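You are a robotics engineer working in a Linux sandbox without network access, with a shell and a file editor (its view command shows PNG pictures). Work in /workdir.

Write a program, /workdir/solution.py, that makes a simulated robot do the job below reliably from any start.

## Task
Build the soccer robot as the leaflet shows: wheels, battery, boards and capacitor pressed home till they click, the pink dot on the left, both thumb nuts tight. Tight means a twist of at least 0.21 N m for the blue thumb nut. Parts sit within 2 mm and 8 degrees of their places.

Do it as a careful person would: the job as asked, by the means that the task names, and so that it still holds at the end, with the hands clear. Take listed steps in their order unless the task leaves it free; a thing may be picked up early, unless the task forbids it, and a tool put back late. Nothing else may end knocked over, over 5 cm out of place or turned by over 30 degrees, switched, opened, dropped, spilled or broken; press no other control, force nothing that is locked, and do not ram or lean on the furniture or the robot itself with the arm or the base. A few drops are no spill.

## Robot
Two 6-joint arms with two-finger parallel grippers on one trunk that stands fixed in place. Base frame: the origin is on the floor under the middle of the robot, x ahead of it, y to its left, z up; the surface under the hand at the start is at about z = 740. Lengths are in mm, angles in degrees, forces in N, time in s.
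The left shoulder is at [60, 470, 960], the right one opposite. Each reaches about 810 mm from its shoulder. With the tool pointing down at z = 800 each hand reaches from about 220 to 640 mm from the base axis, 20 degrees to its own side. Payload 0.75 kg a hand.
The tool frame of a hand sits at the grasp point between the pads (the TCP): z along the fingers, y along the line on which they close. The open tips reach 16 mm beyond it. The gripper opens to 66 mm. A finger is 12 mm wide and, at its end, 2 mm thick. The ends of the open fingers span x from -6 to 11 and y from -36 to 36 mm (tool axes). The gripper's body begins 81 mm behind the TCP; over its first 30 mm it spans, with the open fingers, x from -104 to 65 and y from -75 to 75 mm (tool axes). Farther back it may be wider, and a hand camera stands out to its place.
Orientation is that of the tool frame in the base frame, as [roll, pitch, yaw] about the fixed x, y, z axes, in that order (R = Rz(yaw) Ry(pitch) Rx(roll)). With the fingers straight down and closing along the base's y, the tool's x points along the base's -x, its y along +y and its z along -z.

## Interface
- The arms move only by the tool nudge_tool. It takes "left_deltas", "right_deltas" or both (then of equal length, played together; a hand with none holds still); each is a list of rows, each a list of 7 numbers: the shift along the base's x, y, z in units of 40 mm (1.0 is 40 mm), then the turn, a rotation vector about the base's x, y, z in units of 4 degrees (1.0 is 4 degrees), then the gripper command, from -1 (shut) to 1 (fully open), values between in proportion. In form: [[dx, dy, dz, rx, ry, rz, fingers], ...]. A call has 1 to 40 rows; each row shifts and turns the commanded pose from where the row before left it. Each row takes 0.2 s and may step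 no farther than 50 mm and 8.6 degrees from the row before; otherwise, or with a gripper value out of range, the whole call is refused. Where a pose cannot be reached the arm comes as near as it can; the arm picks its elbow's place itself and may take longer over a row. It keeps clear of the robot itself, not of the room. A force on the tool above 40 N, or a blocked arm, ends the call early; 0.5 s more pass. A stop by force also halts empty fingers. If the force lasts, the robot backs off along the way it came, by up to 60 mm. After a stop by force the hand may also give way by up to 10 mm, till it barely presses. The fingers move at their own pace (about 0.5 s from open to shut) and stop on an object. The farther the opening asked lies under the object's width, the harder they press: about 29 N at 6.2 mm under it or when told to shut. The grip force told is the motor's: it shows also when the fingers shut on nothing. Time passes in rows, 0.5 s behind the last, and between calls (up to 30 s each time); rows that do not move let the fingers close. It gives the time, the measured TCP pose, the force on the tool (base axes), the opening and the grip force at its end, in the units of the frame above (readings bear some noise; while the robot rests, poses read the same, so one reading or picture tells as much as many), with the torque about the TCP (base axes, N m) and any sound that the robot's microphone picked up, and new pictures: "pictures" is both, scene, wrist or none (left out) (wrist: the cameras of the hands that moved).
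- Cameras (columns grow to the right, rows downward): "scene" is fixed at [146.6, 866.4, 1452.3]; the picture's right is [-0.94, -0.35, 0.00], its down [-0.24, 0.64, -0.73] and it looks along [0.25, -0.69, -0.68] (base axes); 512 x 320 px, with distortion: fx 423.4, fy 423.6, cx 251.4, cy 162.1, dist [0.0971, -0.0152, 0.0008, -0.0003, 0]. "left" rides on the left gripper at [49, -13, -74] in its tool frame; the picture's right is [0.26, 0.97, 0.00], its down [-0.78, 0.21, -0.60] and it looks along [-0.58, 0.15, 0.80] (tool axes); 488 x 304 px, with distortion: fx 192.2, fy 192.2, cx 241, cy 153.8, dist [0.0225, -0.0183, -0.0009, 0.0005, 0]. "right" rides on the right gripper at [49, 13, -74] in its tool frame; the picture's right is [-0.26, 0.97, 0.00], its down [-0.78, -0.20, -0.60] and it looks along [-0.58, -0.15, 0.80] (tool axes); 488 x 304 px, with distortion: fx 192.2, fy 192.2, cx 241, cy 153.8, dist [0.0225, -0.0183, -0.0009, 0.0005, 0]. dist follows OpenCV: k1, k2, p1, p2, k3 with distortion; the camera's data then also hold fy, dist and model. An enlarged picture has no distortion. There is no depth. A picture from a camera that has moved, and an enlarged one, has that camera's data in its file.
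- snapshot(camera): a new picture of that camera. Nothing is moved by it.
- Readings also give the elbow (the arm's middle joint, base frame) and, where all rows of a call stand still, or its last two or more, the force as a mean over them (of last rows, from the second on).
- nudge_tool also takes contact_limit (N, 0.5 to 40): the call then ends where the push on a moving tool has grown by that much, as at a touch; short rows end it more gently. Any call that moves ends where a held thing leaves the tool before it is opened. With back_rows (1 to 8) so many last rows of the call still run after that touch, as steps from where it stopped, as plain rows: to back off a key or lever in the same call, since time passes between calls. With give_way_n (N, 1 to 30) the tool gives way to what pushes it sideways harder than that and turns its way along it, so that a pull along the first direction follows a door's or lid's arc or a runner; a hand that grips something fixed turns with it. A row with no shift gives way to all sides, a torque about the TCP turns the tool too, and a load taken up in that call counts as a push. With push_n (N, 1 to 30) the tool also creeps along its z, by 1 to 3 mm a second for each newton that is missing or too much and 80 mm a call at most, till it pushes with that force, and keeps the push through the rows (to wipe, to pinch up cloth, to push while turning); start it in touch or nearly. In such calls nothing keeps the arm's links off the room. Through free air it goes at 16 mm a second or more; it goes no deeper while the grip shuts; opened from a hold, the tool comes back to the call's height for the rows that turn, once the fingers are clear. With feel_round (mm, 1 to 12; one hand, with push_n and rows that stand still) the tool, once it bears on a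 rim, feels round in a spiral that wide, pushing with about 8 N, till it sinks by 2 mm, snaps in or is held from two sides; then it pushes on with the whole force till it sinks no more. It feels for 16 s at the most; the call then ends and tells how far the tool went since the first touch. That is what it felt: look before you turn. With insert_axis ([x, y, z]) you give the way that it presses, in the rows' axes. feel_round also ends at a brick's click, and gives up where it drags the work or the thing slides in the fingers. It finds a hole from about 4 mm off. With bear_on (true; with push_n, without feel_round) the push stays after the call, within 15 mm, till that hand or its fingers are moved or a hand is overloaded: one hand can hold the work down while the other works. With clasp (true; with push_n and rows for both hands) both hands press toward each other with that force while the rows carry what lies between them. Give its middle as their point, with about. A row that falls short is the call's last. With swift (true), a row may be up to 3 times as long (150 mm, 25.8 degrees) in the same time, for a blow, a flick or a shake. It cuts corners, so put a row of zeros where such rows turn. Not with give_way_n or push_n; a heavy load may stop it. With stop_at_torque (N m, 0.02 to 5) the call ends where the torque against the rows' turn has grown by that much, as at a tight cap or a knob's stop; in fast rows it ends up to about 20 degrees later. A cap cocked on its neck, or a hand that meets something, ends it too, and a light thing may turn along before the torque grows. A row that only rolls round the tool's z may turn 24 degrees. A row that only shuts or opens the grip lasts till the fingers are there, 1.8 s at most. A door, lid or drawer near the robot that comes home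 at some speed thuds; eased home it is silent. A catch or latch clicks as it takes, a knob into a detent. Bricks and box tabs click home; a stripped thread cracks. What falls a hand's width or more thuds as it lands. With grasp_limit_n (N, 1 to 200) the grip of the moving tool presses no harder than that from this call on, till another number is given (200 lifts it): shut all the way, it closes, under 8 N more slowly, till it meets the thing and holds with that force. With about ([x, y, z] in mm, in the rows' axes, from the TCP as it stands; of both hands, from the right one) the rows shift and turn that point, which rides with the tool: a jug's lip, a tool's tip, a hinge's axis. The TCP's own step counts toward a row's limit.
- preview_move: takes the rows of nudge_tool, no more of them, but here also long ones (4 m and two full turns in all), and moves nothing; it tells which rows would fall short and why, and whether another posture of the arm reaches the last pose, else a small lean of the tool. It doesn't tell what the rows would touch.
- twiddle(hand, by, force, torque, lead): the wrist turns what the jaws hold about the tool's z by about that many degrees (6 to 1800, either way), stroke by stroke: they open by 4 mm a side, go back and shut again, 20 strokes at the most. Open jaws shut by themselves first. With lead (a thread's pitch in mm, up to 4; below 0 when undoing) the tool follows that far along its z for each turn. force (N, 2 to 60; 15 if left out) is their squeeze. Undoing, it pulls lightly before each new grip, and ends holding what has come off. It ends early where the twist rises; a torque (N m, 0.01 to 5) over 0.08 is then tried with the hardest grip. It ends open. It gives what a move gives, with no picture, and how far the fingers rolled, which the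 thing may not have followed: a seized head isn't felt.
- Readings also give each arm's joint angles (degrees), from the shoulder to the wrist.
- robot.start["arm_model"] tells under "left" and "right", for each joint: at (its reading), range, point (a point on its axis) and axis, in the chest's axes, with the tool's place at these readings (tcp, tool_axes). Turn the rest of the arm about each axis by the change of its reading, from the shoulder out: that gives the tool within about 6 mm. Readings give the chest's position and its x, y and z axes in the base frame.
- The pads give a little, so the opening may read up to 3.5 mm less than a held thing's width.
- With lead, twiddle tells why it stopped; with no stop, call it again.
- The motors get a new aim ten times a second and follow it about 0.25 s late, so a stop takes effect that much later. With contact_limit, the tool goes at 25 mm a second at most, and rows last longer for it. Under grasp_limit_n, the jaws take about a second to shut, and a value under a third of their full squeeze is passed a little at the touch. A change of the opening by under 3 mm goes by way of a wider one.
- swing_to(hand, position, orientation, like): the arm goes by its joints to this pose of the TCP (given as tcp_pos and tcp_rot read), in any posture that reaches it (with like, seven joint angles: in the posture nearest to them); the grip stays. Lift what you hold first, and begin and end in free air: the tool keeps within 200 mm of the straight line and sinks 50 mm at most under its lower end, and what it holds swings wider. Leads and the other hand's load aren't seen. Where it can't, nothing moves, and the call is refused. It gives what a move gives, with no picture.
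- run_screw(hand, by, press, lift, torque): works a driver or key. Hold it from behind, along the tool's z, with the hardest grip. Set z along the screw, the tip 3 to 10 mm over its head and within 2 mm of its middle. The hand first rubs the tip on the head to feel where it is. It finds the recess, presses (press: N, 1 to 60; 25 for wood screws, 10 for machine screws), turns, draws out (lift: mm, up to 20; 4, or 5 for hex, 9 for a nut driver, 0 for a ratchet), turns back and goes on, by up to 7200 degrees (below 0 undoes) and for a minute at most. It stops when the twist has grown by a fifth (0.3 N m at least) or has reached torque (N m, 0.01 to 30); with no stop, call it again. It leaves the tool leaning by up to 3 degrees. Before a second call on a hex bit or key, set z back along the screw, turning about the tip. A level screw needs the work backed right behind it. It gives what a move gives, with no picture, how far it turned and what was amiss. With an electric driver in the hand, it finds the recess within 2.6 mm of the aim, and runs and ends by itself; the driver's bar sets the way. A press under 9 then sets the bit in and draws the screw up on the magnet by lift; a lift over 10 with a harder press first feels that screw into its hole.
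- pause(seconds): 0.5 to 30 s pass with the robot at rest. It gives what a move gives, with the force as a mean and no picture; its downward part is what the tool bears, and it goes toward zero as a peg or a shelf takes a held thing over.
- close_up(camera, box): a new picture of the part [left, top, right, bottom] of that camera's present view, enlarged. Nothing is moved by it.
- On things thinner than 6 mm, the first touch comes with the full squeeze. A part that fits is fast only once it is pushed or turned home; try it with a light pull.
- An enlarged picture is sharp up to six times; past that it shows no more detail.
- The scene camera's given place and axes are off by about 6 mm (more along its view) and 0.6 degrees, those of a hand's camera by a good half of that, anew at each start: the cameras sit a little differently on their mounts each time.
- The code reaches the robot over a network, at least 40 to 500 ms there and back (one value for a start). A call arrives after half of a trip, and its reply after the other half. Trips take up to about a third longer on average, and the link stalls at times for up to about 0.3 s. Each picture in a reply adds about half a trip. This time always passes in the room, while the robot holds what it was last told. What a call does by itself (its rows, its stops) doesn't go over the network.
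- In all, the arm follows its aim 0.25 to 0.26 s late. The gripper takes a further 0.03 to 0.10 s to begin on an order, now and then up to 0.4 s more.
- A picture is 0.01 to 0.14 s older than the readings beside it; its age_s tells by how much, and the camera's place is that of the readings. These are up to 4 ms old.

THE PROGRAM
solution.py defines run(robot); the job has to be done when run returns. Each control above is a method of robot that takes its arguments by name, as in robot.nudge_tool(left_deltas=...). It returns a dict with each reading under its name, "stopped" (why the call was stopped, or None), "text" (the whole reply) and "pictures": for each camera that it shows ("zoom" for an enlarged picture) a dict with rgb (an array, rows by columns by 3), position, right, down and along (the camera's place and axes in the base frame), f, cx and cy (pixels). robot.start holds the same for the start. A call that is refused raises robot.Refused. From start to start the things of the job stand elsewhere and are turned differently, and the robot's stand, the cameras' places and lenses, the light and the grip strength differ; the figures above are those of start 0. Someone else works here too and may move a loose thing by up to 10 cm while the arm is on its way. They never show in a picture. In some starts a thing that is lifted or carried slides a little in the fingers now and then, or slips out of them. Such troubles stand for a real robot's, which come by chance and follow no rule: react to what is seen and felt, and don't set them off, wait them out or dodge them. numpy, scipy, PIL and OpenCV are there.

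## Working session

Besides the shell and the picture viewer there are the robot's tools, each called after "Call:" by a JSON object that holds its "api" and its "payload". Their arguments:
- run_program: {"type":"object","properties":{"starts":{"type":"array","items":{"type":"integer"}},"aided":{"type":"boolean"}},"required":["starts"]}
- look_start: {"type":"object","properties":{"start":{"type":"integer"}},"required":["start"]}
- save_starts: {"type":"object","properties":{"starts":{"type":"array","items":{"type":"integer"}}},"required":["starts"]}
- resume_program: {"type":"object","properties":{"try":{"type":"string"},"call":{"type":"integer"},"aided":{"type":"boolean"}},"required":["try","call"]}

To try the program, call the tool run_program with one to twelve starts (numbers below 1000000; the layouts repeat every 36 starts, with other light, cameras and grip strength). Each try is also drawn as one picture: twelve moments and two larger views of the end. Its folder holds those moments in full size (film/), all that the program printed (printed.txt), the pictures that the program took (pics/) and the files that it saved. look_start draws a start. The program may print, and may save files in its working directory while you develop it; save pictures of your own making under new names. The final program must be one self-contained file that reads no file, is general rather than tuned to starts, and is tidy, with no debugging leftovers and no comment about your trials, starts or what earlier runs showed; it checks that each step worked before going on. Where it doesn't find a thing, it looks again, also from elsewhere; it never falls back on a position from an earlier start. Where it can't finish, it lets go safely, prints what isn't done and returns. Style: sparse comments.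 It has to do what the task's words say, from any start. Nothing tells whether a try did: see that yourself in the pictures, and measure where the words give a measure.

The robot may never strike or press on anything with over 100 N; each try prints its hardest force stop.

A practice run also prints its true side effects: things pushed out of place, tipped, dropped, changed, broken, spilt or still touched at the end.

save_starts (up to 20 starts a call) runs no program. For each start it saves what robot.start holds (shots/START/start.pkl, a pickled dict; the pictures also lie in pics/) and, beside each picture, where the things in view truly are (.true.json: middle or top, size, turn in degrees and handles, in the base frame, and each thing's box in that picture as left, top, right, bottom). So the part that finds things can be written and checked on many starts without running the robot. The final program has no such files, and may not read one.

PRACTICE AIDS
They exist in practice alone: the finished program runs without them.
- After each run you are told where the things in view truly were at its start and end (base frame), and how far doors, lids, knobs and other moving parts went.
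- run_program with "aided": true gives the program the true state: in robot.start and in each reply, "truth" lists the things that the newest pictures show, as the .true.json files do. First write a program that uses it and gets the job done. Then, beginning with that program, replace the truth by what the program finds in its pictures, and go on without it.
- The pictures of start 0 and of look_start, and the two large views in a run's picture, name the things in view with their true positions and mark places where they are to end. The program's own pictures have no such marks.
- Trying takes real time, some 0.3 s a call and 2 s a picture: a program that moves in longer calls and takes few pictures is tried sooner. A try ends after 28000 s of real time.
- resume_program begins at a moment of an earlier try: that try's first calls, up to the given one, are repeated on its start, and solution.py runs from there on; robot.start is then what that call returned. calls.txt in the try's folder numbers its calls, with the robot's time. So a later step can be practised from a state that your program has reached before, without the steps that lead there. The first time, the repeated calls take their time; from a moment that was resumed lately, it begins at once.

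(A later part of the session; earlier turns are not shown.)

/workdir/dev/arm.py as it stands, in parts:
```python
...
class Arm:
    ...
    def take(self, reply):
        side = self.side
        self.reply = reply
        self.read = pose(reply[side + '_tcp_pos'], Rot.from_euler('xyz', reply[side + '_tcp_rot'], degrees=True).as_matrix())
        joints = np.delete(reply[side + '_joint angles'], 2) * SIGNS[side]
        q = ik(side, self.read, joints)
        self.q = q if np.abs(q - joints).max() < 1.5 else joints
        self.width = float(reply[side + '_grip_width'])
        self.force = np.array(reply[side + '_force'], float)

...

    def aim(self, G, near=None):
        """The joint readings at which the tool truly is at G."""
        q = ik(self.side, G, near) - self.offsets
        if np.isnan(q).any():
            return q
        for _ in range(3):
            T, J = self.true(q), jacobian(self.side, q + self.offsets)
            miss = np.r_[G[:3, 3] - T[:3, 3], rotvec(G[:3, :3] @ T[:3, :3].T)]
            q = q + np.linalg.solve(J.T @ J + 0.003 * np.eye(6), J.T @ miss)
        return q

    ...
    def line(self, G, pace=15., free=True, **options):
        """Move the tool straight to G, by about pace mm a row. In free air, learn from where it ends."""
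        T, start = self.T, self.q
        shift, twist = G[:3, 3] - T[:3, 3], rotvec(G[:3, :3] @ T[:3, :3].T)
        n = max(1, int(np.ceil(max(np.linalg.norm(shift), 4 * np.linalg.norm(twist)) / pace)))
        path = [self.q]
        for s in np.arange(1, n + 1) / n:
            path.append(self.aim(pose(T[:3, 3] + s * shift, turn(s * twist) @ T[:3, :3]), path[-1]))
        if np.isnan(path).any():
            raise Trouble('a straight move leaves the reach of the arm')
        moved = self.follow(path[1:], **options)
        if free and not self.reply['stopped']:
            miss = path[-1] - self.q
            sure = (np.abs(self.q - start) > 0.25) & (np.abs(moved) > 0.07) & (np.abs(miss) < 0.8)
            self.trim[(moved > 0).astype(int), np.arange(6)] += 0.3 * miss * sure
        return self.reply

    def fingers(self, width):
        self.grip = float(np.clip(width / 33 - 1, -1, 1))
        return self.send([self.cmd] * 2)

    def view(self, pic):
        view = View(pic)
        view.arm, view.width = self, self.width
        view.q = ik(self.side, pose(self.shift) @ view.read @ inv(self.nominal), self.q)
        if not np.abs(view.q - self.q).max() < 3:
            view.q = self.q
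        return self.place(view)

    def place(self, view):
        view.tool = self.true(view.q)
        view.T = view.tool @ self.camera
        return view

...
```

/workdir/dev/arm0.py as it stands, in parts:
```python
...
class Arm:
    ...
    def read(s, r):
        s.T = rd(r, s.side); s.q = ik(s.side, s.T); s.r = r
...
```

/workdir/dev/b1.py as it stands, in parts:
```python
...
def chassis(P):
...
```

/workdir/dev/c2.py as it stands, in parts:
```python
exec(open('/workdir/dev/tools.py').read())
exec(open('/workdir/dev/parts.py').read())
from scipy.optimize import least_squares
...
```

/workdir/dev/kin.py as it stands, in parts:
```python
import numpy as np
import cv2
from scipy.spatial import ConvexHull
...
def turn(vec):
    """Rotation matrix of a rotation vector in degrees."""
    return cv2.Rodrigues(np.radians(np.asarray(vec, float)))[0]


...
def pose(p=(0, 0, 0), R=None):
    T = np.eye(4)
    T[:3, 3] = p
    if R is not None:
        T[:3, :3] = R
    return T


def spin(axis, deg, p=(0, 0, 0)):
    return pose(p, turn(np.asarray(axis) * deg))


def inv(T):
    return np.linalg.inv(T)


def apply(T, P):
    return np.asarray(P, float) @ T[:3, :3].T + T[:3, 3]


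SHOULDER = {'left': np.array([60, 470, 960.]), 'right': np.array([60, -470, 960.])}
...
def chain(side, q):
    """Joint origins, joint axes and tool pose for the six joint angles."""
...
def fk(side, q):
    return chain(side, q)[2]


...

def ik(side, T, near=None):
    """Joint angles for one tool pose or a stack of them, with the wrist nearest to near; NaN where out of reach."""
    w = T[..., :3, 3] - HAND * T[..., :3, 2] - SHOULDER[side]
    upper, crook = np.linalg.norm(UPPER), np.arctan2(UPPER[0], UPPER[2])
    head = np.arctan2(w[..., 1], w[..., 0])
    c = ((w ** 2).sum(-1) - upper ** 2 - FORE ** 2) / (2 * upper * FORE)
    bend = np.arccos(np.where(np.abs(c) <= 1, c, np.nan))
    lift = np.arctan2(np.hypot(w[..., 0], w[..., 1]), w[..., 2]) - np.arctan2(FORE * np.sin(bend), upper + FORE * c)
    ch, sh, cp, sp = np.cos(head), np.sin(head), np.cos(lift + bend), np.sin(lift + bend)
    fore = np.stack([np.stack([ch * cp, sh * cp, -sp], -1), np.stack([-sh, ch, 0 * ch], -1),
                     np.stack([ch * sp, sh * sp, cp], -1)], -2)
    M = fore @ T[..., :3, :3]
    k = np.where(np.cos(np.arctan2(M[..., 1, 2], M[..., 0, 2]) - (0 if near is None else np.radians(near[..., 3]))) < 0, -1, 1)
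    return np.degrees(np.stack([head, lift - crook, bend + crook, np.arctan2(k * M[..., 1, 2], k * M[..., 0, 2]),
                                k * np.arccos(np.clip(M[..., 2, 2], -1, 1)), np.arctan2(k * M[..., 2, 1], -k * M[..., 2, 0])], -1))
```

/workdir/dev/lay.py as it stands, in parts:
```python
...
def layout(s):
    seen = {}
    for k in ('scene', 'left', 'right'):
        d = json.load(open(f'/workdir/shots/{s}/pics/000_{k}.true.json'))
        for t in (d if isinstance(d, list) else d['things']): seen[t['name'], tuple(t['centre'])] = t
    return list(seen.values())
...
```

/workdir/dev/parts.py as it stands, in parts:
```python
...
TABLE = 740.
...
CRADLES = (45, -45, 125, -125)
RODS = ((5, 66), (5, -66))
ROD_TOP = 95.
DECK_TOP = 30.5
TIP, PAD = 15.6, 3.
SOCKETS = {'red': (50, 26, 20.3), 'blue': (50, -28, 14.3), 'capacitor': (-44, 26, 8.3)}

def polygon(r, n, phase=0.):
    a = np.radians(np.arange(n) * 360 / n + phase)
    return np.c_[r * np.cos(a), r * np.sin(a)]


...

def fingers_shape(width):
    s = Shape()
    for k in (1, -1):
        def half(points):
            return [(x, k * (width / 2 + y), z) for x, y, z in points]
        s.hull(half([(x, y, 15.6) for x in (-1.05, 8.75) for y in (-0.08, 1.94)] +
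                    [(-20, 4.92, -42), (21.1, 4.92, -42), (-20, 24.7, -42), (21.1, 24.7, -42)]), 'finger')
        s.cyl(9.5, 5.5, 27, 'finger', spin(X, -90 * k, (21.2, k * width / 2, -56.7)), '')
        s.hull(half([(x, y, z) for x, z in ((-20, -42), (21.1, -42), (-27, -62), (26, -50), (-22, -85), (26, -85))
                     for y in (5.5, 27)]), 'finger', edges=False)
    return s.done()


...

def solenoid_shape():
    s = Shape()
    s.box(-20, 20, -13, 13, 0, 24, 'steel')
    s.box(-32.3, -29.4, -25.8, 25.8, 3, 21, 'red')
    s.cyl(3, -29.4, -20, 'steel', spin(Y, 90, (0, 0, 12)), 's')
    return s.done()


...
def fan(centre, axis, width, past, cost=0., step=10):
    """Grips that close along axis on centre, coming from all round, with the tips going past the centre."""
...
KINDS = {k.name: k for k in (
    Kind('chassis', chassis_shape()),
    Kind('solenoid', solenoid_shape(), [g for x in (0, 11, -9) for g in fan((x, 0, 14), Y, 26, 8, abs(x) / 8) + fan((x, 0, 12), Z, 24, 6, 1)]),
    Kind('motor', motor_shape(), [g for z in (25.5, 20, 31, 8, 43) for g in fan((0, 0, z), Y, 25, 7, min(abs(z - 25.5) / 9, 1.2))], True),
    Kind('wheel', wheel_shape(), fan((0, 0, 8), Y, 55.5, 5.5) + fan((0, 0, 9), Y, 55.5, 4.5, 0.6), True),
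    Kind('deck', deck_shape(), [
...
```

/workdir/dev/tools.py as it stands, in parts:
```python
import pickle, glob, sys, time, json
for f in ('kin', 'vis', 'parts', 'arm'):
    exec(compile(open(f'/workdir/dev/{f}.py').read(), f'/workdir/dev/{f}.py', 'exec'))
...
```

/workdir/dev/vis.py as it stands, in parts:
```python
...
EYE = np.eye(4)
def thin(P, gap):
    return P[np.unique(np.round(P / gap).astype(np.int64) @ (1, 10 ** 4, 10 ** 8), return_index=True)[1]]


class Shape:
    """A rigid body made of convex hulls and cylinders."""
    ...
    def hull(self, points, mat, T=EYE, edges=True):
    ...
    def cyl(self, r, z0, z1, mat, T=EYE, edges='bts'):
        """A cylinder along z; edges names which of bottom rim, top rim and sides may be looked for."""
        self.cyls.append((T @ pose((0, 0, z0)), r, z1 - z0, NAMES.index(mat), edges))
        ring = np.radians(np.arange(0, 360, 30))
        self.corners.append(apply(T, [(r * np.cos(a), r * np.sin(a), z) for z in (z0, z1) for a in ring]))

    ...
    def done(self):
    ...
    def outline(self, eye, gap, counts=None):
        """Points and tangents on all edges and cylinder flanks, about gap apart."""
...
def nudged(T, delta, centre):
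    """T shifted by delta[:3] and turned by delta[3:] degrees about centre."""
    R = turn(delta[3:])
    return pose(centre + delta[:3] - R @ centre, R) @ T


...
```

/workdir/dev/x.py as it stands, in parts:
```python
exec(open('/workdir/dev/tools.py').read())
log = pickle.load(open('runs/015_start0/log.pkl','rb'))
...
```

```bash
cd /workdir; ./py - <<'E'
s = open('dev/kin.py').read()
s = s.replace('''def ik(side, T, near=None):
    """Joint angles for one tool pose or a stack of them, with the wrist nearest to near; NaN where out of reach."""''', '''def ik(side, T):
    """Joint angles for one tool pose or a stack of them; NaN where out of reach."""''')
s = s[:s.index("    k = np.where(np.cos(np.arctan2(M")] + '''    return np.degrees(np.stack([head, lift - crook, bend + crook, np.arctan2(M[..., 1, 2], M[..., 0, 2]),
                                np.arccos(np.clip(M[..., 2, 2], -1, 1)), np.arctan2(M[..., 2, 1], -M[..., 2, 0])], -1))
'''
s = s.replace("import numpy as np\n", "from collections import namedtuple\nfrom functools import lru_cache\n\nimport numpy as np\n")
open('dev/kin.py','w').write(s)
s = open('dev/arm.py').read()
s = s.replace("ik(side, self.read, joints)", "ik(side, self.read)").replace("def aim(self, G, near=None)", "def aim(self, G)").replace("ik(self.side, G, near)", "ik(self.side, G)")
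s = s.replace("@ T[:3, :3]), path[-1]))", "@ T[:3, :3])))").replace("inv(self.nominal), self.q)", "inv(self.nominal))")
open('dev/arm.py','w').write(s)
s = open('dev/tools.py').read()
s = s.replace("('kin', 'vis', 'parts', 'arm')", "('kin', 'vis', 'parts', 'arm', 'plan')")
open('dev/tools.py','w').write(s)
E
cat > dev/plan.py <<'E'


# ---------------------------------------------------------------- choosing grips, handovers and ways

SIDES = ('left', 'right')
OTHER = {'left': 'right', 'right': 'left'}
STANDOFF = 50.
Hold = namedtuple('Hold', 'cost side grip width part')
Goal = namedtuple('Goal', 'T way stroke')


@lru_cache(None)
def gripper(side, width):
    """The room that a hand takes, a little enlarged behind the fingers."""
    s = Shape()
    for k in (1, -1):
        s.hull(finger_points(width, k), 'finger')
        s.box(-28, 32, k * (width / 2 + 3), k * (width / 2 + 29), -86, -42, 'finger')
    eye = -13 if side == 'left' else 13
    for box in ((-25, 25, -78, 78, -101, -67), (17, 68, eye - 14, eye + 14, -95, -64), (-113, -17, -27, 27, -139, -89),
                (-39, 43, -39, 39, -240, -98)):
        s.box(*box, 'finger')
    s.done()
    s.tips = np.vstack(s.corners)
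    points = s.outline(s.mid, 3.)[0]
    s.points = np.vstack([s.tips, points[points[:, 2] > -15], thin(points, 14)])
    return s


def opened(width, extra=14):
    return int(min(66, width + extra))


def clearance(shape, T, points):
    p = (points - T[:3, 3]) @ T[:3, :3]
    p = p[((p > shape.lo - 12) & (p < shape.hi + 12)).all(1)]
    return min(12., shape.gaps(p).min()) if len(p) else 12.


def limb_gap(side, q, points):
    """Distance of the points from the forearm and the upper arm."""
    joints, gap = chain(side, q)[0], np.inf
    for a, b in ((joints[1], joints[2]), (joints[2], joints[4])):
        s = np.clip((points - a) @ (b - a) / ((b - a) @ (b - a)), 0, 1)
        gap = min(gap, np.linalg.norm(points - a - s[:, None] * (b - a), axis=1).min(initial=np.inf) - 45)
    return gap


def arms_gap(a, qa, b, qb, hands=True):
    gap = np.inf
    for (s, q), (t, r) in (((a, qa), (b, qb)), ((b, qb), (a, qa))):
        hand = apply(fk(s, q), gripper(s, 66).points)
        joints = chain(s, q)[0]
        gap = min(gap, limb_gap(t, r, hand), limb_gap(t, r, np.linspace(joints[2], joints[4], 8)) - 45)
        if hands:
            gap = min(gap, 3 * clearance(gripper(t, 66), fk(t, r), hand) - 6)
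    return gap


def strain(q):
    """How awkward each posture is; infinite near the end of a joint's travel or a singular wrist."""
    head, lift, elbow, roll, pitch, spin_ = np.moveaxis(q, -1, 0)
    ok = (elbow > 24) & (elbow < 150) & (lift < 66) & (lift > -45) & (np.abs(head) < 110) & (np.abs(roll) < 155)
    ok &= (pitch > 12) & (pitch < 118) & (np.abs(spin_) < 165)
    over = np.maximum([42 - elbow, 32 - pitch, np.abs(roll) - 90, np.abs(spin_) - 140, elbow - 130], 0)
    return np.where(ok, np.tensordot((1 / 10, 1 / 10, 1 / 50, 1 / 30, 1 / 10), over, 1), np.inf)


def back(G, distance):
    return G @ pose((0, 0, -distance))


class Station:
    """The ways in which one hand can take a part where it lies, or put it on its goal."""

    def __init__(self, world, side, thing, goal=None, hold=None, lean=None):
        kind = thing.kind
        self.side, self.goal, self.cache = side, goal, {}
        self.grips, self.widths, costs = (kind.grips, kind.widths, kind.costs) if hold is None else (
            hold.grip[None], [hold.width], np.zeros(1))
        T = thing.T if goal is None else goal.T
        self.parts = T @ kind.same
        self.G = G = self.parts @ self.grips[:, None] @ (EYE if lean is None else lean)
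        way, stroke = (Z, 40) if goal is None else goal[1:]
        self.path = [G, back(G, 20), back(G, STANDOFF if goal is None else 30), pose(way * stroke / 2) @ G, pose(way * (stroke + 8)) @ G]
        postures = [ik(side, self.path[k]) for k in (0, 2, 4)]
        cost = np.max([strain(q) for q in postures], 0) + costs[:, None]
        cost[np.ptp(postures, axis=0).max(-1) > 70] = np.inf
        along = np.degrees(np.arccos(np.clip(-G[..., :3, 2] @ way, -1, 1)))
        sight = np.degrees(np.arccos(np.clip(G[..., 2, :3] @ (0.55, 0, -0.83), -1, 1)))
        cost += (along / 45) ** 2 * (1 if goal else 0.5) + (np.maximum(sight - 45, 0) / 30) ** 2
        for width in set(self.widths):
            k = np.equal(self.widths, width)
            low = (G[k][..., 2, :3] @ gripper(side, opened(width)).tips.T).min(-1) + G[k][..., 2, 3] - TABLE
            cost[k] += np.where(low < 1.2, np.inf, np.maximum(3 - low, 0) / 2)
        self.rough = cost
        self.bound = cost.min(1)
        self.solid, self.vague = world.around(T[:3, 3], 330, thing if goal else None)
        self.tall = thin(np.vstack([self.solid, self.vague]), 15)

    def crowding(self, g, s):
        hand = gripper(self.side, opened(self.widths[g], 14 if self.goal is None else 7))
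        gap, doubt = 12., 12.
        for k, poses in enumerate(self.path[:3] if self.goal is None else self.path):
            gap = min(gap, clearance(hand, poses[g, s], self.solid))
            if gap < 1.2:
                return np.inf
            doubt = min(doubt, clearance(hand, poses[g, s], self.vague))
        doubt = min(doubt, limb_gap(self.side, ik(self.side, self.G[g, s]), self.tall))
        return max(4.5 - gap, 0) * 0.7 + max(4 - doubt, 0) * 0.8

    def best(self, g):
        if g not in self.cache:
            cost, which = np.inf, 0
            for s in np.argsort(self.rough[g])[:24]:
                if self.rough[g, s] >= cost:
                    break
                cost, which = min((cost, which), (self.rough[g, s] + self.crowding(g, s), s))
            self.cache[g] = Hold(cost, self.side, self.grips[g], self.widths[g], self.parts[which])
        return self.cache[g]

    def holds(self, most=40):
        found = []
        for g in np.argsort(self.bound):
            if len(found) >= most or not np.isfinite(self.bound[g]):
                break
            if np.isfinite(self.best(g).cost):
                found.append(self.best(g))
        return sorted(found, key=lambda h: h.cost)


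def direct(pick, place):
    """The best grip that serves both stations, with the cost of both."""
    found = Hold(np.inf, *[None] * 4)
    bound = pick.bound + place.bound
    for g in np.argsort(bound):
        if bound[g] >= found.cost:
            break
        if np.isfinite(place.best(g).cost) and pick.best(g).cost + place.best(g).cost < found.cost:
            found = pick.best(g)._replace(cost=pick.best(g).cost + place.best(g).cost)
    return found


def hands_gap(giver, taker):
    """Room between two hands on one part, also while the one comes and the other goes."""
    a, b = gripper(giver.side, opened(giver.width, 9)), gripper(taker.side, opened(taker.width))
    gap = 12.
    for out, in_ in ((0, 0), (0, 12), (12, 0), (0, 30), (30, 0)):
        T = inv(back(giver.grip, out)) @ back(taker.grip, in_)
        gap = min(gap, clearance(b, T, a.points))
        if gap < 3:
            break
        gap = min(gap, clearance(a, inv(T), b.points))
    return gap


TURNS = np.array([pose(R=R) for R in Rot.random(2500, random_state=1).as_matrix()])


def meeting(world, kind, giver, taker, check=False):
    """Cost and pose of the part at which both hands reach it best."""
    T = np.vstack([pose(world.meeting_point + (dx, 0, 0)) @ TURNS @ pose(-kind.shape.mid) for dx in (0, 50)])
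    cost = np.repeat([0, 0.5], len(TURNS))
    for h in (giver, taker):
        G = T @ h.grip
        q, far = ik(h.side, G), ik(h.side, back(G, STANDOFF))
        cost = cost + np.maximum(strain(q), strain(far)) + (1 + G[:, 2, 2]) ** 2 + np.where(np.abs(q - far).max(1) > 50, np.inf, 0)
    solid = thin(np.vstack(world.around(world.meeting_point, 400, world.carried)), 8) if check else None
    for k in np.argsort(cost)[:25]:
        if not np.isfinite(cost[k]):
            break
        G = [T[k] @ h.grip for h in (giver, taker)]
        if arms_gap(giver.side, ik(giver.side, G[0]), taker.side, ik(taker.side, G[1]), False) > 15 and (not check or all(
                clearance(gripper(h.side, 66), back(g, d), solid) > 10 for h, g in zip((giver, taker), G) for d in (0, STANDOFF))):
            return cost[k], T[k]
    return np.inf, None


def handover(world, kind, givers, takers, enough=6):
    """The cheapest pair of holds between which the part can change hands: cost, giver, taker."""
    found, tried = (np.inf, None, None), 0
    turns = kind.same[::3]
    for cost, a, b in sorted(((a.cost + b.cost, a, b) for a in givers for b in takers if a.side != b.side), key=lambda c: c[0]):
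        if cost + 3 >= found[0] or tried >= enough:
            break
        grips = [g for g in turns @ b.grip if g[:3, 2] @ a.grip[:3, 2] < 0.75]
        gaps = [hands_gap(a, b._replace(grip=g)) for g in grips]
        for k in np.argsort(gaps)[::-1][:3]:
            if gaps[k] >= 3:
                taker = b._replace(grip=grips[k])
                total = cost + 3 + max(8 - gaps[k], 0) * 0.6 + meeting(world, kind, a, taker)[0] / 2
                tried += np.isfinite(total)
                if total < found[0]:
                    found = total, a, taker
    return found


@lru_cache(None)
def free_holds(kind, side):
    """A spread of holds that a hand can take on the part in mid-air."""
    order = np.lexsort((np.random.default_rng(0).random(len(kind.costs)), kind.costs // 1.5))
    return [Hold(kind.costs[g], side, kind.grips[g], kind.widths[g], None) for g in order
            if clearance(gripper(side, opened(kind.widths[g])), kind.grips[g], kind.points) > 2.5]


def relay(world, kind, starts, ends):
    """The cheapest way from a start to an end by one handover or two: cost, the first hold and the second."""
    found = handover(world, kind, starts, ends)
    for side in SIDES:
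        first, last = ([h for h in holds if h.side != side][:10] for holds in (starts, ends))
        if first and last and first[0].cost + last[0].cost + 9 < found[0]:
            wins = 0
            for between in free_holds(kind, side)[:150]:
                onward = handover(world, kind, [between._replace(cost=0)], last, 1)[0]
                if np.isfinite(onward):
                    way = handover(world, kind, first, [between._replace(cost=between.cost + onward + 2)], 1)
                    found = min(found, way, key=lambda w: w[0])
                    wins += np.isfinite(way[0])
                if wins >= 5:
                    break
    return found


def goals_of(name):
    """Where parts of a kind go in the chassis's frame, the way they come from and how far they slide."""
    def down(x, y, z, stroke):
        return Goal(pose((x, y, z)), Z, stroke)
    if name in ('motor', 'wheel'):
        u = 29.6 if name == 'motor' else 84.5
        frames = [spin(Z, a) @ spin(Y, 90, (u, 0, 13)) for a in CRADLES]
        return [Goal(T, Z, 18) if name == 'motor' else Goal(T, T[:3, 2], 14) for T in frames]
    if name in SOCKETS:
        return [down(*SOCKETS[name][:2], DECK_TOP, 9)]
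    if name in ('spacer', 'nut'):
        z = DECK_TOP if name == 'spacer' else DECK_TOP + 48
        return [down(x, y, z, ROD_TOP - z) for x, y in RODS]
    return [{'solenoid': down(-48, 0, 0, 9), 'deck': down(0, 0, DECK_TOP, ROD_TOP - DECK_TOP + 4), 'battery': down(5, 0, DECK_TOP, 11),
             'bar': down(5, 0, DECK_TOP + 40, ROD_TOP - DECK_TOP - 40)}[name]]


STEPS = ('solenoid', 'motor', 'wheel', 'deck', 'battery', 'capacitor', 'blue', 'red', 'spacer', 'bar', 'nut')


class Thing:
    def __init__(self, kind, T):
        self.kind, self.T, self.fitted = kind, T, False

    @property
    def centre(self):
        return apply(self.T, self.kind.shape.mid)


class World:
    """What is known of the table: the parts, and points on whatever else stands there."""

    def __init__(self):
        self.things, self.chassis, self.carried = [], None, None
        self.clutter = np.zeros((0, 3))
        self.meeting_point = None

    def around(self, p, radius, without=None):
        solid = [apply(t.T, t.kind.points) for t in self.things if t is not without and np.linalg.norm(t.centre - p) < radius + 60]
        solid += [np.c_[polygon(100, 24) + SHOULDER[s][:2], [z] * 24] for s in SIDES for z in range(740, 900, 30)]
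        solid = np.vstack(solid)
        return [P[np.linalg.norm(P - p, axis=1) < radius] for P in (solid, self.clutter)]

    def goals(self, name):
        C = self.chassis.T
        taken = [t.centre for t in self.things if t.fitted and t.kind.name == name]
        goals = [Goal(C @ T, C[:3, :3] @ way, stroke) for T, way, stroke in goals_of(name)]
        return [g for g in goals if all(np.linalg.norm(apply(g.T, KINDS[name].shape.mid) - c) > 25 for c in taken)]

    def loose(self, name):
        return [t for t in self.things if t.kind.name == name and not t.fitted]


def choose(world, things, goals):
    """Which part to take next, with what hold, and for which goal."""
    kind = things[0].kind
    picks = {(t, s): Station(world, s, t) for t in things for s in SIDES}
    places = [[Station(world, s, things[0], goal) for s in SIDES] for goal in goals]
    ways = [(direct(picks[t, place.side], place), t, place.goal) for t in things for pair in places for place in pair]
    best = min(ways, key=lambda w: w[0].cost)
    if best[0].cost > 7:
        starts = min(((sorted((h for s in SIDES for h in picks[t, s].holds()), key=lambda h: h.cost), t) for t in things),
                     key=lambda c: c[0][0].cost if c[0] else np.inf)
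        for pair in places:
            ends = sorted((h for place in pair for h in place.holds()), key=lambda h: h.cost)
            cost, first, _ = relay(world, kind, starts[0], ends)
            if cost < best[0].cost:
                best = first._replace(cost=cost), starts[1], pair[0].goal
    return best
E
./py - <<'E'
s = open('/workdir/dev/parts.py').read()
s = s.replace('''def fingers_shape(width):
    s = Shape()
    for k in (1, -1):
        def half(points):
            return [(x, k * (width / 2 + y), z) for x, y, z in points]
        s.hull(half([(x, y, 15.6) for x in (-1.05, 8.75) for y in (-0.08, 1.94)] +
                    [(-20, 4.92, -42), (21.1, 4.92, -42), (-20, 24.7, -42), (21.1, 24.7, -42)]), 'finger')
        s.cyl(9.5, 5.5, 27, 'finger', spin(X, -90 * k, (21.2, k * width / 2, -56.7)), '')
        s.hull(half([(x, y, z) for x, z in ((-20, -42), (21.1, -42), (-27, -62), (26, -50), (-22, -85), (26, -85))
                     for y in (5.5, 27)]), 'finger', edges=False)
''', '''def finger_points(width, k):
    return [(x, k * (width / 2 + y), z) for xs, ys, z in (((-1.05, 8.75), (-0.08, 1.94), TIP), ((-20, 21.1), (4.92, 24.7), -42))
            for x in xs for y in ys]


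def fingers_shape(width):
    s = Shape()
    for k in (1, -1):
        s.hull(finger_points(width, k), 'finger')
        s.cyl(9.5, 5.5, 27, 'finger', spin(X, -90 * k, (21.2, k * width / 2, -56.7)), '')
        s.hull([(x, k * (width / 2 + y), z) for x, z in ((-20, -42), (21.1, -42), (-27, -62), (26, -50), (-22, -85), (26, -85))
                for y in (5.5, 27)], 'finger', edges=False)
''')
open('/workdir/dev/parts.py','w').write(s)
E
cat > dev/truth.py <<'E'
def from_truth(t):
    n = t['name']; c = np.array(t['centre']); yaw = t['yaw']; tilt = t['tilt']
    name = next((v for k, v in (('motor', 'motor'), ('solenoid', 'solenoid'), ('deck', 'deck'), ('bar', 'bar'), ('spacer', 'spacer'), ('wheel', 'wheel'), ('battery', 'battery'),
            ('red driver', 'red'), ('blue control', 'blue'), ('capacitor', 'capacitor'), ('nut', 'nut')) if k in n), None)
    if name is None: return None
    R = turn(Z * (yaw + 90))
    if tilt > 60: R = R @ turn(X * 90)
    mid = {'motor': (0, 0, 34), 'solenoid': (-6, 0, 12), 'deck': (8, 0, 6), 'bar': (0, 0, 4), 'spacer': (0, 0, 20), 'wheel': (0, 0, 8), 'battery': (0, -2.5, 13), 'red': (-1, 0, 24),
           'blue': (-1, 0, 24), 'capacitor': (0, 0, 22.5), 'nut': (0, 0, 7.5)}[name]
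    return Thing(KINDS[name], pose(c - R @ mid, R))
E
cat > dev/feas.py <<'E'
exec(open('/workdir/dev/tools.py').read()); exec(open('/workdir/dev/truth.py').read())
sys.path.insert(0, 'dev'); from lay import layout
def world_of(s):
    w = World(); w.things = [t for t in map(from_truth, layout(s)) if t]
    o = np.round((w.loose('red')[0].centre - (394, -153, 768)) / 50) * 50
    w.chassis = Thing(KINDS['chassis'], pose(o + (450, 40, 774.5))); w.things.append(w.chassis); w.chassis.fitted = True
    w.meeting_point = np.array([320 + o[0] * .6, 0, 950.])
    rng = np.random.default_rng(s)
    if not w.loose('capacitor'): w.things.append(Thing(KINDS['capacitor'], spin(Z, rng.uniform(0, 360), o + (445, -310, 740))))
    for p in ((257, 98), (270, -45)): w.things.append(Thing(KINDS['nut'], pose(o + (*p, 740))))
    return w, o
if __name__ == '__main__':
  for s in map(int, sys.argv[1:]):
    w, o = world_of(s); out = []; t0 = time.time()
    for name in STEPS:
        while w.goals(name) and w.loose(name):
            goals = w.goals(name)
            h, t, g = choose(w, w.loose(name), goals)
            if np.isfinite(h.cost):
                pl = Station(w, h.side, t, g, h).best(0).cost
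                out.append(f"{name[:3]} {h.side[0].upper()}{h.cost:.1f}" + ('' if pl < h.cost else 'H'))
            else:
                out.append(f"{name[:3]} !! pick " + str([len(Station(w, x, t).holds()) for x in SIDES]) + ' place ' + str([len(Station(w, x, t, g).holds()) for x in SIDES]))
            t.T, t.fitted = g.T, True
    print(s, o[:2], ' '.join(out), f'{time.time() - t0:.0f}s', flush=True)
E
timeout 550 ./py dev/feas.py 0 6 & timeout 550 ./py dev/feas.py 5 8; wait
```

```text
5 [100.  50.] sol !! pick [0, 0] place [15, 0] mot L5.9 mot L12.1H mot !! pick [40, 0] place [0, 0] mot !! pick [40, 0] place [0, 0] whe L3.9 whe L11.4H whe L12.3H whe !! pick [30, 0] place [0, 0] dec R5.9H bat R13.8H cap R4.9 blu !! pick [0, 40] place [4, 0] red R7.4H spa L0.1 spa L0.8 bar L5.0 nut L0.1 nut L1.4 44s
0 [0. 0.] sol L0.0H mot L5.3 mot L5.1H mot L7.2 mot L15.1H whe L3.9 whe L4.2 whe L7.3H whe L7.8H dec R3.5 bat R1.0 cap R0.7 blu R0.8 red R2.1 spa L0.0 spa R0.1 bar R1.7 nut L0.0H nut R0.1 56s
8 [   0. -150.] sol !! pick [38, 0] place [0, 14] mot R5.0 mot R5.7 mot L4.4H mot L5.3H whe R3.9 whe R5.3 whe R7.3 whe L11.2H dec R1.4 bat R0.0H cap R0.0H blu R0.4 red R0.3 spa R0.0H spa L0.7 bar R0.5 nut R0.0H nut R0.1 31s
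6 [100.   0.] sol L0.8 mot L6.0 mot !! pick [40, 0] place [0, 0] mot !! pick [40, 0] place [0, 0] mot L9.8H whe L4.0 whe L10.3H whe L12.1H whe L12.3H dec R6.7H bat !! pick [0, 0] place [3, 0] cap R4.9 blu !! pick [0, 40] place [0, 0] red R8.1H spa L0.7 spa R0.7 bar R6.2 nut L0.7 nut R1.5 45s
```

```bash
cd /workdir; cat > dev/x.py <<'E'
exec(open('/workdir/dev/feas.py').read().split("if __name__")[0])
w, o = world_of(5)
for g in w.goals('motor'):
  for s in SIDES:
    st = Station(w, s, w.loose('motor')[0], g)
    idx = np.argwhere(np.isfinite(st.rough)); res = []
    for gi, si in idx[np.argsort(st.rough[tuple(idx.T)])][:1500]:
        hand = gripper(s, 32)
        gap = min(clearance(hand, p[gi, si], st.solid) for p in st.path)
        res.append((gap, st.rough[gi, si], gi, si))
    res.sort(reverse=True)
    print(np.round(g.T[:3,3]), s, len(idx), [(float(round(a,1)), float(round(b,1)), (st.G[c,d][:3,2]).round(2).tolist()) for a,b,c,d in res[:2]], len(st.holds()))
E
./py dev/x.py
```

```text
[571. 111. 788.] left 808 [(0.800000011920929, 2.6, [0.55, 0.36, -0.75]), (0.800000011920929, 2.6, [0.55, 0.36, -0.75])] 0
[571. 111. 788.] right 0 [] 0
[571.  69. 788.] left 590 [(1.100000023841858, 1.6, [0.25, -0.46, -0.85]), (1.100000023841858, 1.6, [0.25, -0.46, -0.85])] 0
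[571.  69. 788.] right 0 [] 0
[533. 114. 788.] left 1280 [(2.700000047683716, 0.0, [0.14, 0.1, -0.98]), (2.700000047683716, 0.0, [0.14, 0.1, -0.98])] 40
[533. 114. 788.] right 0 [] 0
[533.  66. 788.] left 832 [(2.700000047683716, 0.7, [0.14, -0.1, -0.98]), (2.700000047683716, 0.7, [0.14, -0.1, -0.98])] 28
[533.  66. 788.] right 472 [(1.7999999523162842, 2.9, [0.37, 0.53, -0.77]), (1.7999999523162842, 2.9, [0.37, 0.53, -0.77])] 14
```

```bash
cd /workdir; ./py - <<'E'
s = open('/workdir/dev/parts.py').read()
s = s.replace("""[g for z in (25.5, 20, 31, 8, 43) for g in fan((0, 0, z), Y, 25, 7, min(abs(z - 25.5) / 9, 1.2))], True)""",
"""[g for z, past, cost in ((25.5, 7, 0), (25.5, 3.5, 1.5), (20, 7, .6), (31, 7, .6), (31, 3.5, 2), (8, 7, 1.2), (43, 7, 1.2))
                                  for g in fan((0, 0, z), Y, 25, past, cost)], True)""")
open('/workdir/dev/parts.py','w').write(s)
s = open('/workdir/dev/plan.py').read()
s = s.replace("14 if self.goal is None else 7", "14 if self.goal is None else 5")
open('/workdir/dev/plan.py','w').write(s)
E
cat > dev/feas2.py <<'E'
exec(open('/workdir/dev/feas.py').read().split("if __name__")[0])
for o in eval(sys.argv[1]):
    w = World(); w.chassis = Thing(KINDS['chassis'], pose((450 + o[0], 40 + o[1], 774.5))); w.things = [w.chassis]; out = []
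    for name in STEPS:
        for g in w.goals(name):
            t = Thing(KINDS[name], g.T); r = []
            for s in SIDES:
                h = Station(w, s, t, g).holds(10); r.append(f'{h[0].cost:.1f}' if h else '-')
            out.append(name[:3] + ' ' + '/'.join(r)); t.fitted = True; w.things.append(t)
    print(o, ' '.join(out), flush=True)
E
./py dev/feas2.py "[(100,50),(100,0),(50,-100),(50,0)]" & ./py dev/feas2.py "[(0,-150),(50,-50),(50,50),(100,-50),(100,-100)]"; wait
```

```text
(100, 50) sol 0.0/- mot -/- mot 3.5/- mot 1.2/- mot 1.8/3.1 whe 1.8/- whe -/- whe 1.0/- whe 1.9/1.1 dec 0.2/4.7 bat 0.4/- cap 0.0/2.2 blu 3.2/- red 0.9/- spa 0.0/- spa 0.6/0.9 bar 0.4/- nut 0.0/- nut 1.2/1.6
(0, -150) sol -/0.0 mot -/1.8 mot -/1.2 mot 2.4/1.2 mot -/1.2 whe 1.8/- whe -/1.1 whe 1.3/0.8 whe -/1.1 dec 0.8/0.0 bat -/0.0 cap 0.4/0.0 blu -/0.0 red 1.7/0.0 spa 0.4/0.0 spa -/0.0 bar 1.8/0.0 nut 1.1/0.0 nut 2.8/0.0
(100, 0) sol 0.6/- mot -/- mot -/- mot 1.6/- mot 3.1/2.3 whe 2.7/- whe -/6.1 whe 1.0/- whe 2.7/1.1 dec 0.7/1.8 bat 1.6/- cap 0.1/1.0 blu -/- red 1.8/- spa 0.2/4.9 spa 1.2/0.5 bar 0.8/2.8 nut 0.6/2.8 nut 1.5/1.2
(50, -50) sol 0.6/0.0 mot -/- mot -/5.1 mot 1.6/2.5 mot 3.9/1.2 whe 1.8/- whe -/2.0 whe 1.3/2.7 whe 4.2/1.2 dec 0.4/0.3 bat 0.8/1.0 cap 0.1/0.1 blu 3.6/0.8 red 1.0/1.6 spa 0.2/1.5 spa 1.2/0.0 bar 0.8/0.4 nut 0.6/1.4 nut 1.8/0.1
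(50, -100) sol 1.7/0.0 mot -/2.8 mot -/4.0 mot 2.4/1.2 mot -/1.2 whe 1.8/- whe -/1.4 whe 1.3/1.9 whe -/1.1 dec 0.8/0.0 bat -/0.1 cap 0.4/0.1 blu -/0.4 red 3.1/0.8 spa 0.4/0.4 spa 2.4/0.0 bar 1.8/0.2 nut 1.1/1.1 nut 2.3/0.0
(50, 50) sol 0.0/- mot 2.9/- mot 2.5/- mot 1.2/- mot 1.2/2.7 whe 1.3/- whe -/3.0 whe 1.1/- whe 1.3/1.3 dec 0.0/1.2 bat 0.0/- cap 0.0/1.0 blu 0.4/- red 0.2/- spa 0.0/- spa 0.3/0.5 bar 0.0/2.2 nut 0.0/3.4 nut 0.7/1.3
(50, 0) sol 0.0/0.8 mot 4.0/- mot 3.5/- mot 1.2/5.5 mot 1.9/1.9 whe 1.3/- whe -/2.0 whe 1.2/6.5 whe 1.9/1.3 dec 0.2/0.8 bat 0.2/3.5 cap 0.0/0.6 blu 1.2/1.4 red 0.4/- spa 0.0/3.3 spa 0.8/0.2 bar 0.2/0.9 nut 0.0/1.7 nut 1.2/0.7
(100, -50) sol 0.9/0.7 mot -/- mot -/- mot 2.4/4.7 mot -/1.8 whe 2.7/- whe -/2.7 whe 1.1/4.3 whe 4.6/1.1 dec 1.2/0.8 bat -/- cap 0.4/0.4 blu -/- red -/- spa 0.4/3.7 spa 1.8/0.3 bar 2.2/1.8 nut 1.1/1.9 nut 2.1/0.8
(100, -100) sol -/0.0 mot -/- mot -/- mot 2.9/2.5 mot -/1.2 whe 6.2/- whe -/2.0 whe 1.1/1.9 whe -/1.0 dec 3.2/0.4 bat -/1.0 cap 0.5/0.1 blu -/1.2 red -/- spa 0.8/1.5 spa -/0.2 bar 3.7/0.8 nut 1.5/1.4 nut -/0.3
```

```bash
cd /workdir; ./py - <<'E'
s = open('/workdir/dev/plan.py').read()
s = s.replace("""    ok = (elbow > 24) & (elbow < 150)""", """    ok = (elbow > 21) & (elbow < 150)""").replace("(pitch > 12)", "(pitch > 8)")
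s = s.replace("""    over = np.maximum([42 - elbow, 32 - pitch, np.abs(roll) - 90, np.abs(spin_) - 140, elbow - 130], 0)
    return np.where(ok, np.tensordot((1 / 10, 1 / 10, 1 / 50, 1 / 30, 1 / 10), over, 1), np.inf)""",
"""    over = np.maximum([44 - elbow, 34 - pitch, np.abs(roll) - 90, np.abs(spin_) - 135, elbow - 125], 0)
    return np.where(ok, np.tensordot(1 / np.square([12., 14, 60, 30, 15]), over ** 2, 1), np.inf)""")
s = s.replace("""    def __init__(self, world, side, thing, goal=None, hold=None, lean=None):""", """    def __init__(self, world, side, thing, goal=None, hold=None, askew=False):""")
s = s.replace("""        self.parts = T @ kind.same
        self.G = G = self.parts @ self.grips[:, None] @ (EYE if lean is None else lean)
""", """        changes = [(EYE, 0), *((kind.off_goal if goal else kind.off_pick) if askew else ())]
        self.parts = np.vstack([nudged(T, np.r_[c[:3], T[:3, :3] @ c[3:]], apply(T, kind.shape.mid)) @ kind.same
                                for c in (np.zeros(6), *((kind.off_goal if goal else kind.off_pick) if askew else ()))])
        self.G = G = self.parts @ self.grips[:, None]
        costs = costs[:, None] + np.repeat([0, *(kind.askew_cost(goal) if askew else ())], len(kind.same))
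""")
s = s.replace("""        changes = [(EYE, 0), *((kind.off_goal if goal else kind.off_pick) if askew else ())]
        self.parts = np.vstack([nudged(T, np.r_[c[:3], T[:3, :3] @ c[3:]], apply(T, kind.shape.mid)) @ kind.same
                                for c in (np.zeros(6), *((kind.off_goal if goal else kind.off_pick) if askew else ()))])
        self.G = G = self.parts @ self.grips[:, None]
        costs = costs[:, None] + np.repeat([0, *(kind.askew_cost(goal) if askew else ())], len(kind.same))
""", """        changes = [((0,) * 6, 0), *((OFF_GOAL.get(kind.name, ()) if goal else () if kind.round else OFF_PICK) if askew else ())]
        self.parts = np.vstack([nudged(T, np.array(c, float), apply(T, kind.shape.mid)) @ kind.same for c, _ in changes])
        self.G = G = self.parts @ self.grips[:, None]
        costs = costs[:, None] + np.repeat([extra for _, extra in changes], len(kind.same))
""")
s = s.replace("+ costs[:, None]\n        cost[np.ptp", "+ costs\n        cost[np.ptp")
s = s.replace("""Goal = namedtuple('Goal', 'T way stroke')
""", """Goal = namedtuple('Goal', 'T way stroke')
# At the edge of reach a part may be taken askew, or left a little off its seat and pressed home afterwards.
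OFF_PICK = [((0, 0, 0, 0, 0, a), 3 + abs(a) / 5) for a in (12, -12, 24, -24)] + [
    ((0, 0, abs(a) / 4, x * a, y * a, 0), 4 + abs(a) / 4) for a in (10, -10, 18, -18) for x, y in polygon(1, 8)[:4]]
OFF_GOAL = {'motor': [((0, 0, 3, 0, 0, 0), 2), ((0, 0, 6, 0, 0, 0), 4)],
            **{name: [((0, 0, 0, 0, 0, a), 3 + abs(a)) for a in (2.5, -2.5, 5, -5)] for name in ('red', 'blue')}}
""")
open('/workdir/dev/plan.py','w').write(s)
s = open('/workdir/dev/feas2.py').read()
s = s.replace("Station(w, s, t, g)", "Station(w, s, t, g, askew=True)")
open('/workdir/dev/feas2.py','w').write(s)
E
./py dev/feas2.py "[(100,50),(100,0),(50,-100)]" & ./py dev/feas2.py "[(50,-50),(100,-50),(100,-100)]"; wait
```

```text
(100, 50) sol 0.0/- mot 7.0/- mot 3.5/- mot 1.2/- mot 1.6/3.1 whe 1.8/- whe -/- whe 0.9/- whe 1.9/1.0 dec 0.2/4.6 bat 0.3/- cap 0.0/2.0 blu 3.0/- red 0.8/- spa 0.0/- spa 0.6/0.9 bar 0.4/- nut 0.0/- nut 1.2/1.6
(50, -50) sol 0.6/0.1 mot 8.6/7.2 mot 7.3/5.0 mot 1.6/3.2 mot 4.8/1.2 whe 1.8/- whe -/2.0 whe 1.0/2.7 whe 4.3/1.0 dec 0.4/0.3 bat 0.8/0.9 cap 0.1/0.2 blu 3.5/0.8 red 0.9/1.4 spa 0.2/1.5 spa 1.1/0.0 bar 0.7/0.4 nut 0.5/1.4 nut 1.8/0.1
(100, 0) sol 0.4/- mot -/- mot 7.2/- mot 1.6/- mot 3.6/2.3 whe 2.7/- whe -/5.8 whe 1.0/- whe 2.7/1.0 dec 0.6/1.8 bat 1.5/- cap 0.1/1.0 blu -/- red 1.8/- spa 0.2/5.3 spa 1.1/0.5 bar 0.8/2.8 nut 0.6/2.5 nut 1.5/1.3
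(100, -50) sol 0.8/0.7 mot -/- mot -/- mot 2.4/5.3 mot 7.0/1.8 whe 2.7/- whe -/2.7 whe 1.0/4.3 whe 4.6/1.0 dec 1.2/0.8 bat -/- cap 0.4/0.4 blu -/8.8 red 11.3/- spa 0.4/4.1 spa 1.7/0.3 bar 2.2/1.8 nut 1.1/1.9 nut 2.0/0.8
(50, -100) sol 1.7/0.0 mot -/2.6 mot -/4.0 mot 2.4/1.2 mot -/1.2 whe 1.8/- whe -/1.4 whe 1.1/1.9 whe -/1.0 dec 0.8/0.0 bat -/0.1 cap 0.4/0.1 blu -/0.3 red 3.0/0.8 spa 0.4/0.5 spa 2.2/0.0 bar 1.8/0.2 nut 1.1/1.1 nut 2.2/0.0
(100, -100) sol -/0.0 mot -/7.7 mot -/8.8 mot 2.9/3.2 mot -/1.2 whe 5.8/- whe -/2.0 whe 1.0/1.9 whe -/1.0 dec 3.2/0.4 bat -/1.0 cap 0.5/0.1 blu -/1.3 red -/- spa 0.8/1.5 spa -/0.2 bar 3.6/0.7 nut 1.5/1.4 nut -/0.2
```

```bash
cd /workdir; cat > dev/x.py <<'E'
exec(open('/workdir/dev/feas.py').read().split("if __name__")[0])
def setup(o, name, k):
    w = World(); w.chassis = Thing(KINDS['chassis'], pose((450 + o[0], 40 + o[1], 774.5))); w.things = [w.chassis]
    for n in STEPS[:STEPS.index(name)]:
        for g in w.goals(n):
            t = Thing(KINDS[n], g.T); t.fitted = True; w.things.append(t)
    return w, w.goals(name)[k]
def probe(o, name, k, cands):
    w, g = setup(o, name, k); solid = w.around(g.T[:3, 3], 300)[0]; C = w.chassis.T
    for side in SIDES:
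        res = []
        P = np.array([c[1] @ g.T @ c[2] for c in cands]); q = ik(side, P); q2 = ik(side, pose(g.way * (g.stroke + 4)) @ P)
        ok = np.flatnonzero((q[:, 2] > 19) & (q2[:, 2] > 19) & (np.abs(q[:, 5]) < 168))
        for i in ok[:6000]:
            hand = gripper(side, opened(cands[i][3], 5)); low = apply(P[i], hand.tips)[:, 2].min() - TABLE
            res.append((min(clearance(hand, P[i], solid), low), i))
        res.sort(reverse=True); print(o, name, side, len(ok))
        for gap, i in res[:4]:
            hand = gripper(side, opened(cands[i][3], 5)); p = apply(inv(P[i]), solid); j = hand.gaps(p).argmin()
            print('   %.1f' % gap, cands[i][0], 'q', q[i].round(0), 'tool', p[j].round(0), 'chassis', apply(inv(C), solid[j]).round(0))
cands = [((z, past, i // 2 * 5, i % 2, r, up), pose((0, 0, up)), spin(Z, r) @ G, w) for z in (25.5, 31, 36, 44) for past in (3.5,) for i, (G, w, _) in enumerate(fan((0, 0, z), Y, 25, past, 0, 5)) for r in range(-60, 61, 5) for up in (0, 6, 12)]
probe((100, 0), 'motor', 0, cands)
cands = [((past, i // 2 * 5, i % 2, r), EYE, spin(Z, r) @ G, w) for past in (3.5,) for i, (G, w, _) in enumerate(fan((0, 0, 8), Y, 55.5, past, 0, 5)) for r in range(-90, 91, 5)]
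probe((100, 50), 'wheel', 1, cands)
c0 = np.array([600, 12, 820.])
cands = [((ax.argmax(), y, z, i // 2 * 5, i % 2, yaw), pose(c0) @ spin(Z, yaw) @ pose(-c0), G, w) for ax, wd, y, z in ((X, 1.6, 0, 43), (X, 1.6, 12, 43), (X, 1.6, -12, 43), (X, 1.6, -12, 30), (Y, 36, 0, 44), (Y, 36, 0, 37)) for i, (G, w, _) in enumerate(fan((0, y, z), ax, wd, 4, 0, 5)) for yaw in (0, 3, -3, 6, -6)]
probe((100, 0), 'blue', 0, cands)
E
./py dev/x.py
```

```text
(100, 0) motor left 5353
   4.0 (25.5, 3.5, 225, 1, -20, 12) q [-50.  75.  23.  49.  75.  66.] tool [-10. -17.   2.] chassis [16. 39. 17.]
   3.8 (25.5, 3.5, 300, 0, -30, 12) q [-25.  69.  32. -42.  68. -49.] tool [ 36.  15. -41.] chassis [ 6. 69. 71.]
   3.5 (25.5, 3.5, 225, 0, -20, 12) q [ -50.   73.   26.   49.   73. -115.] tool [-15.  34. -17.] chassis [ 3. 64. 45.]
   3.3 (25.5, 3.5, 300, 0, -35, 12) q [-24.  64.  42. -47.  61. -40.] tool [-9. 17.  3.] chassis [39. 61. 17.]
(100, 0) motor right 5465
   1.1 (25.5, 3.5, 220, 1, -25, 12) q [  52.   77.   22.  -38.   36. -163.] tool [-94.  -1. -88.] chassis [-57. -62.  15.]
   -2.0 (25.5, 3.5, 220, 0, -15, 12) q [ 50.  77.  19. -23.  35.  11.] tool [ 62.  25. -67.] chassis [-49. -13.  24.]
   -2.6 (25.5, 3.5, 220, 1, -20, 12) q [  51.   75.   24.  -32.   34. -164.] tool [-22.  70. -91.] chassis [  6. -63.  93.]
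   -2.9 (25.5, 3.5, 220, 1, -25, 6) q [  52.   78.   21.  -38.   36. -163.] tool [-25. -39. -45.] chassis [-34.  25.  16.]
(100, 50) wheel left 1104
   -5.9 (3.5, 230, 0, -15) q [-33.  66.  40. -31.  40.  24.] tool [  8. -53. -48.] chassis [  7. -64.  68.]
   -6.4 (3.5, 225, 0, 10) q [-40.  59.  55.  10.  20.   2.] tool [ 13. -42. -36.] chassis [  5. -69.  32.]
   -6.5 (3.5, 225, 0, 25) q [-44.  60.  56.  47.  23. -25.] tool [ 12. -41. -33.] chassis [  5. -72.  19.]
   -6.7 (3.5, 225, 0, 20) q [-42.  60.  56.  36.  21. -17.] tool [ 12. -42. -33.] chassis [  5. -72.  23.]
(100, 50) wheel right 323
   6.1 (3.5, 295, 1, 60) q [  32.   75.   34.   70.   39. -163.] tool [-10.  25.   8.] chassis [ 44. -73.  -4.]
   5.6 (3.5, 295, 0, 60) q [32. 77. 30. 68. 40. 20.] tool [ 16. -25.   8.] chassis [ 44. -73.  -4.]
   5.3 (3.5, 290, 1, 60) q [  34.   71.   42.   73.   31. -166.] tool [-11.  26.   1.] chassis [ 40. -77.  -2.]
   5.1 (3.5, 290, 1, 55) q [  34.   72.   36.   58.   35. -150.] tool [-10.  26.   6.] chassis [ 42. -75.  -3.]
(100, 0) blue left 451
   12.0 (np.int64(0), 12, 43, 315, 1, 6) q [ -29.   68.   25.  -40.   63. -114.] tool [-43.  36. -62.] chassis [ 5. 64. 94.]
   10.3 (np.int64(0), 0, 43, 310, 1, 6) q [ -29.   69.   26.  -46.   60. -110.] tool [-47.  35. -79.] chassis [ 5. 69. 93.]
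   8.9 (np.int64(0), 0, 43, 305, 0, 3) q [-28.  73.  21. -52.  62.  74.] tool [ 41. -41. -77.] chassis [ 5. 64. 94.]
   8.8 (np.int64(0), 12, 43, 310, 0, 3) q [-28.  71.  21. -46.  65.  71.] tool [ 41. -41. -65.] chassis [ 5. 64. 94.]
(100, 0) blue right 263
   12.0 (np.int64(0), -12, 30, 80, 1, -6) q [  27.   73.   40.   93.   56. -111.] tool [ 27. -18.  -9.] chassis [ 64. -67.  41.]
   12.0 (np.int64(0), -12, 30, 80, 1, -3) q [  26.   77.   32.   89.   59. -106.] tool [ 27. -16. -10.] chassis [ 64. -67.  41.]
   12.0 (np.int64(0), -12, 30, 75, 1, -6) q [  27.   71.   40.   87.   54. -106.] tool [-20.  41. -29.] chassis [  5. -69.  94.]
   12.0 (np.int64(0), -12, 30, 75, 1, -3) q [  27.   75.   32.   83.   58. -101.] tool [21. -6. 28.] chassis [ 56. -29.  39.]
```

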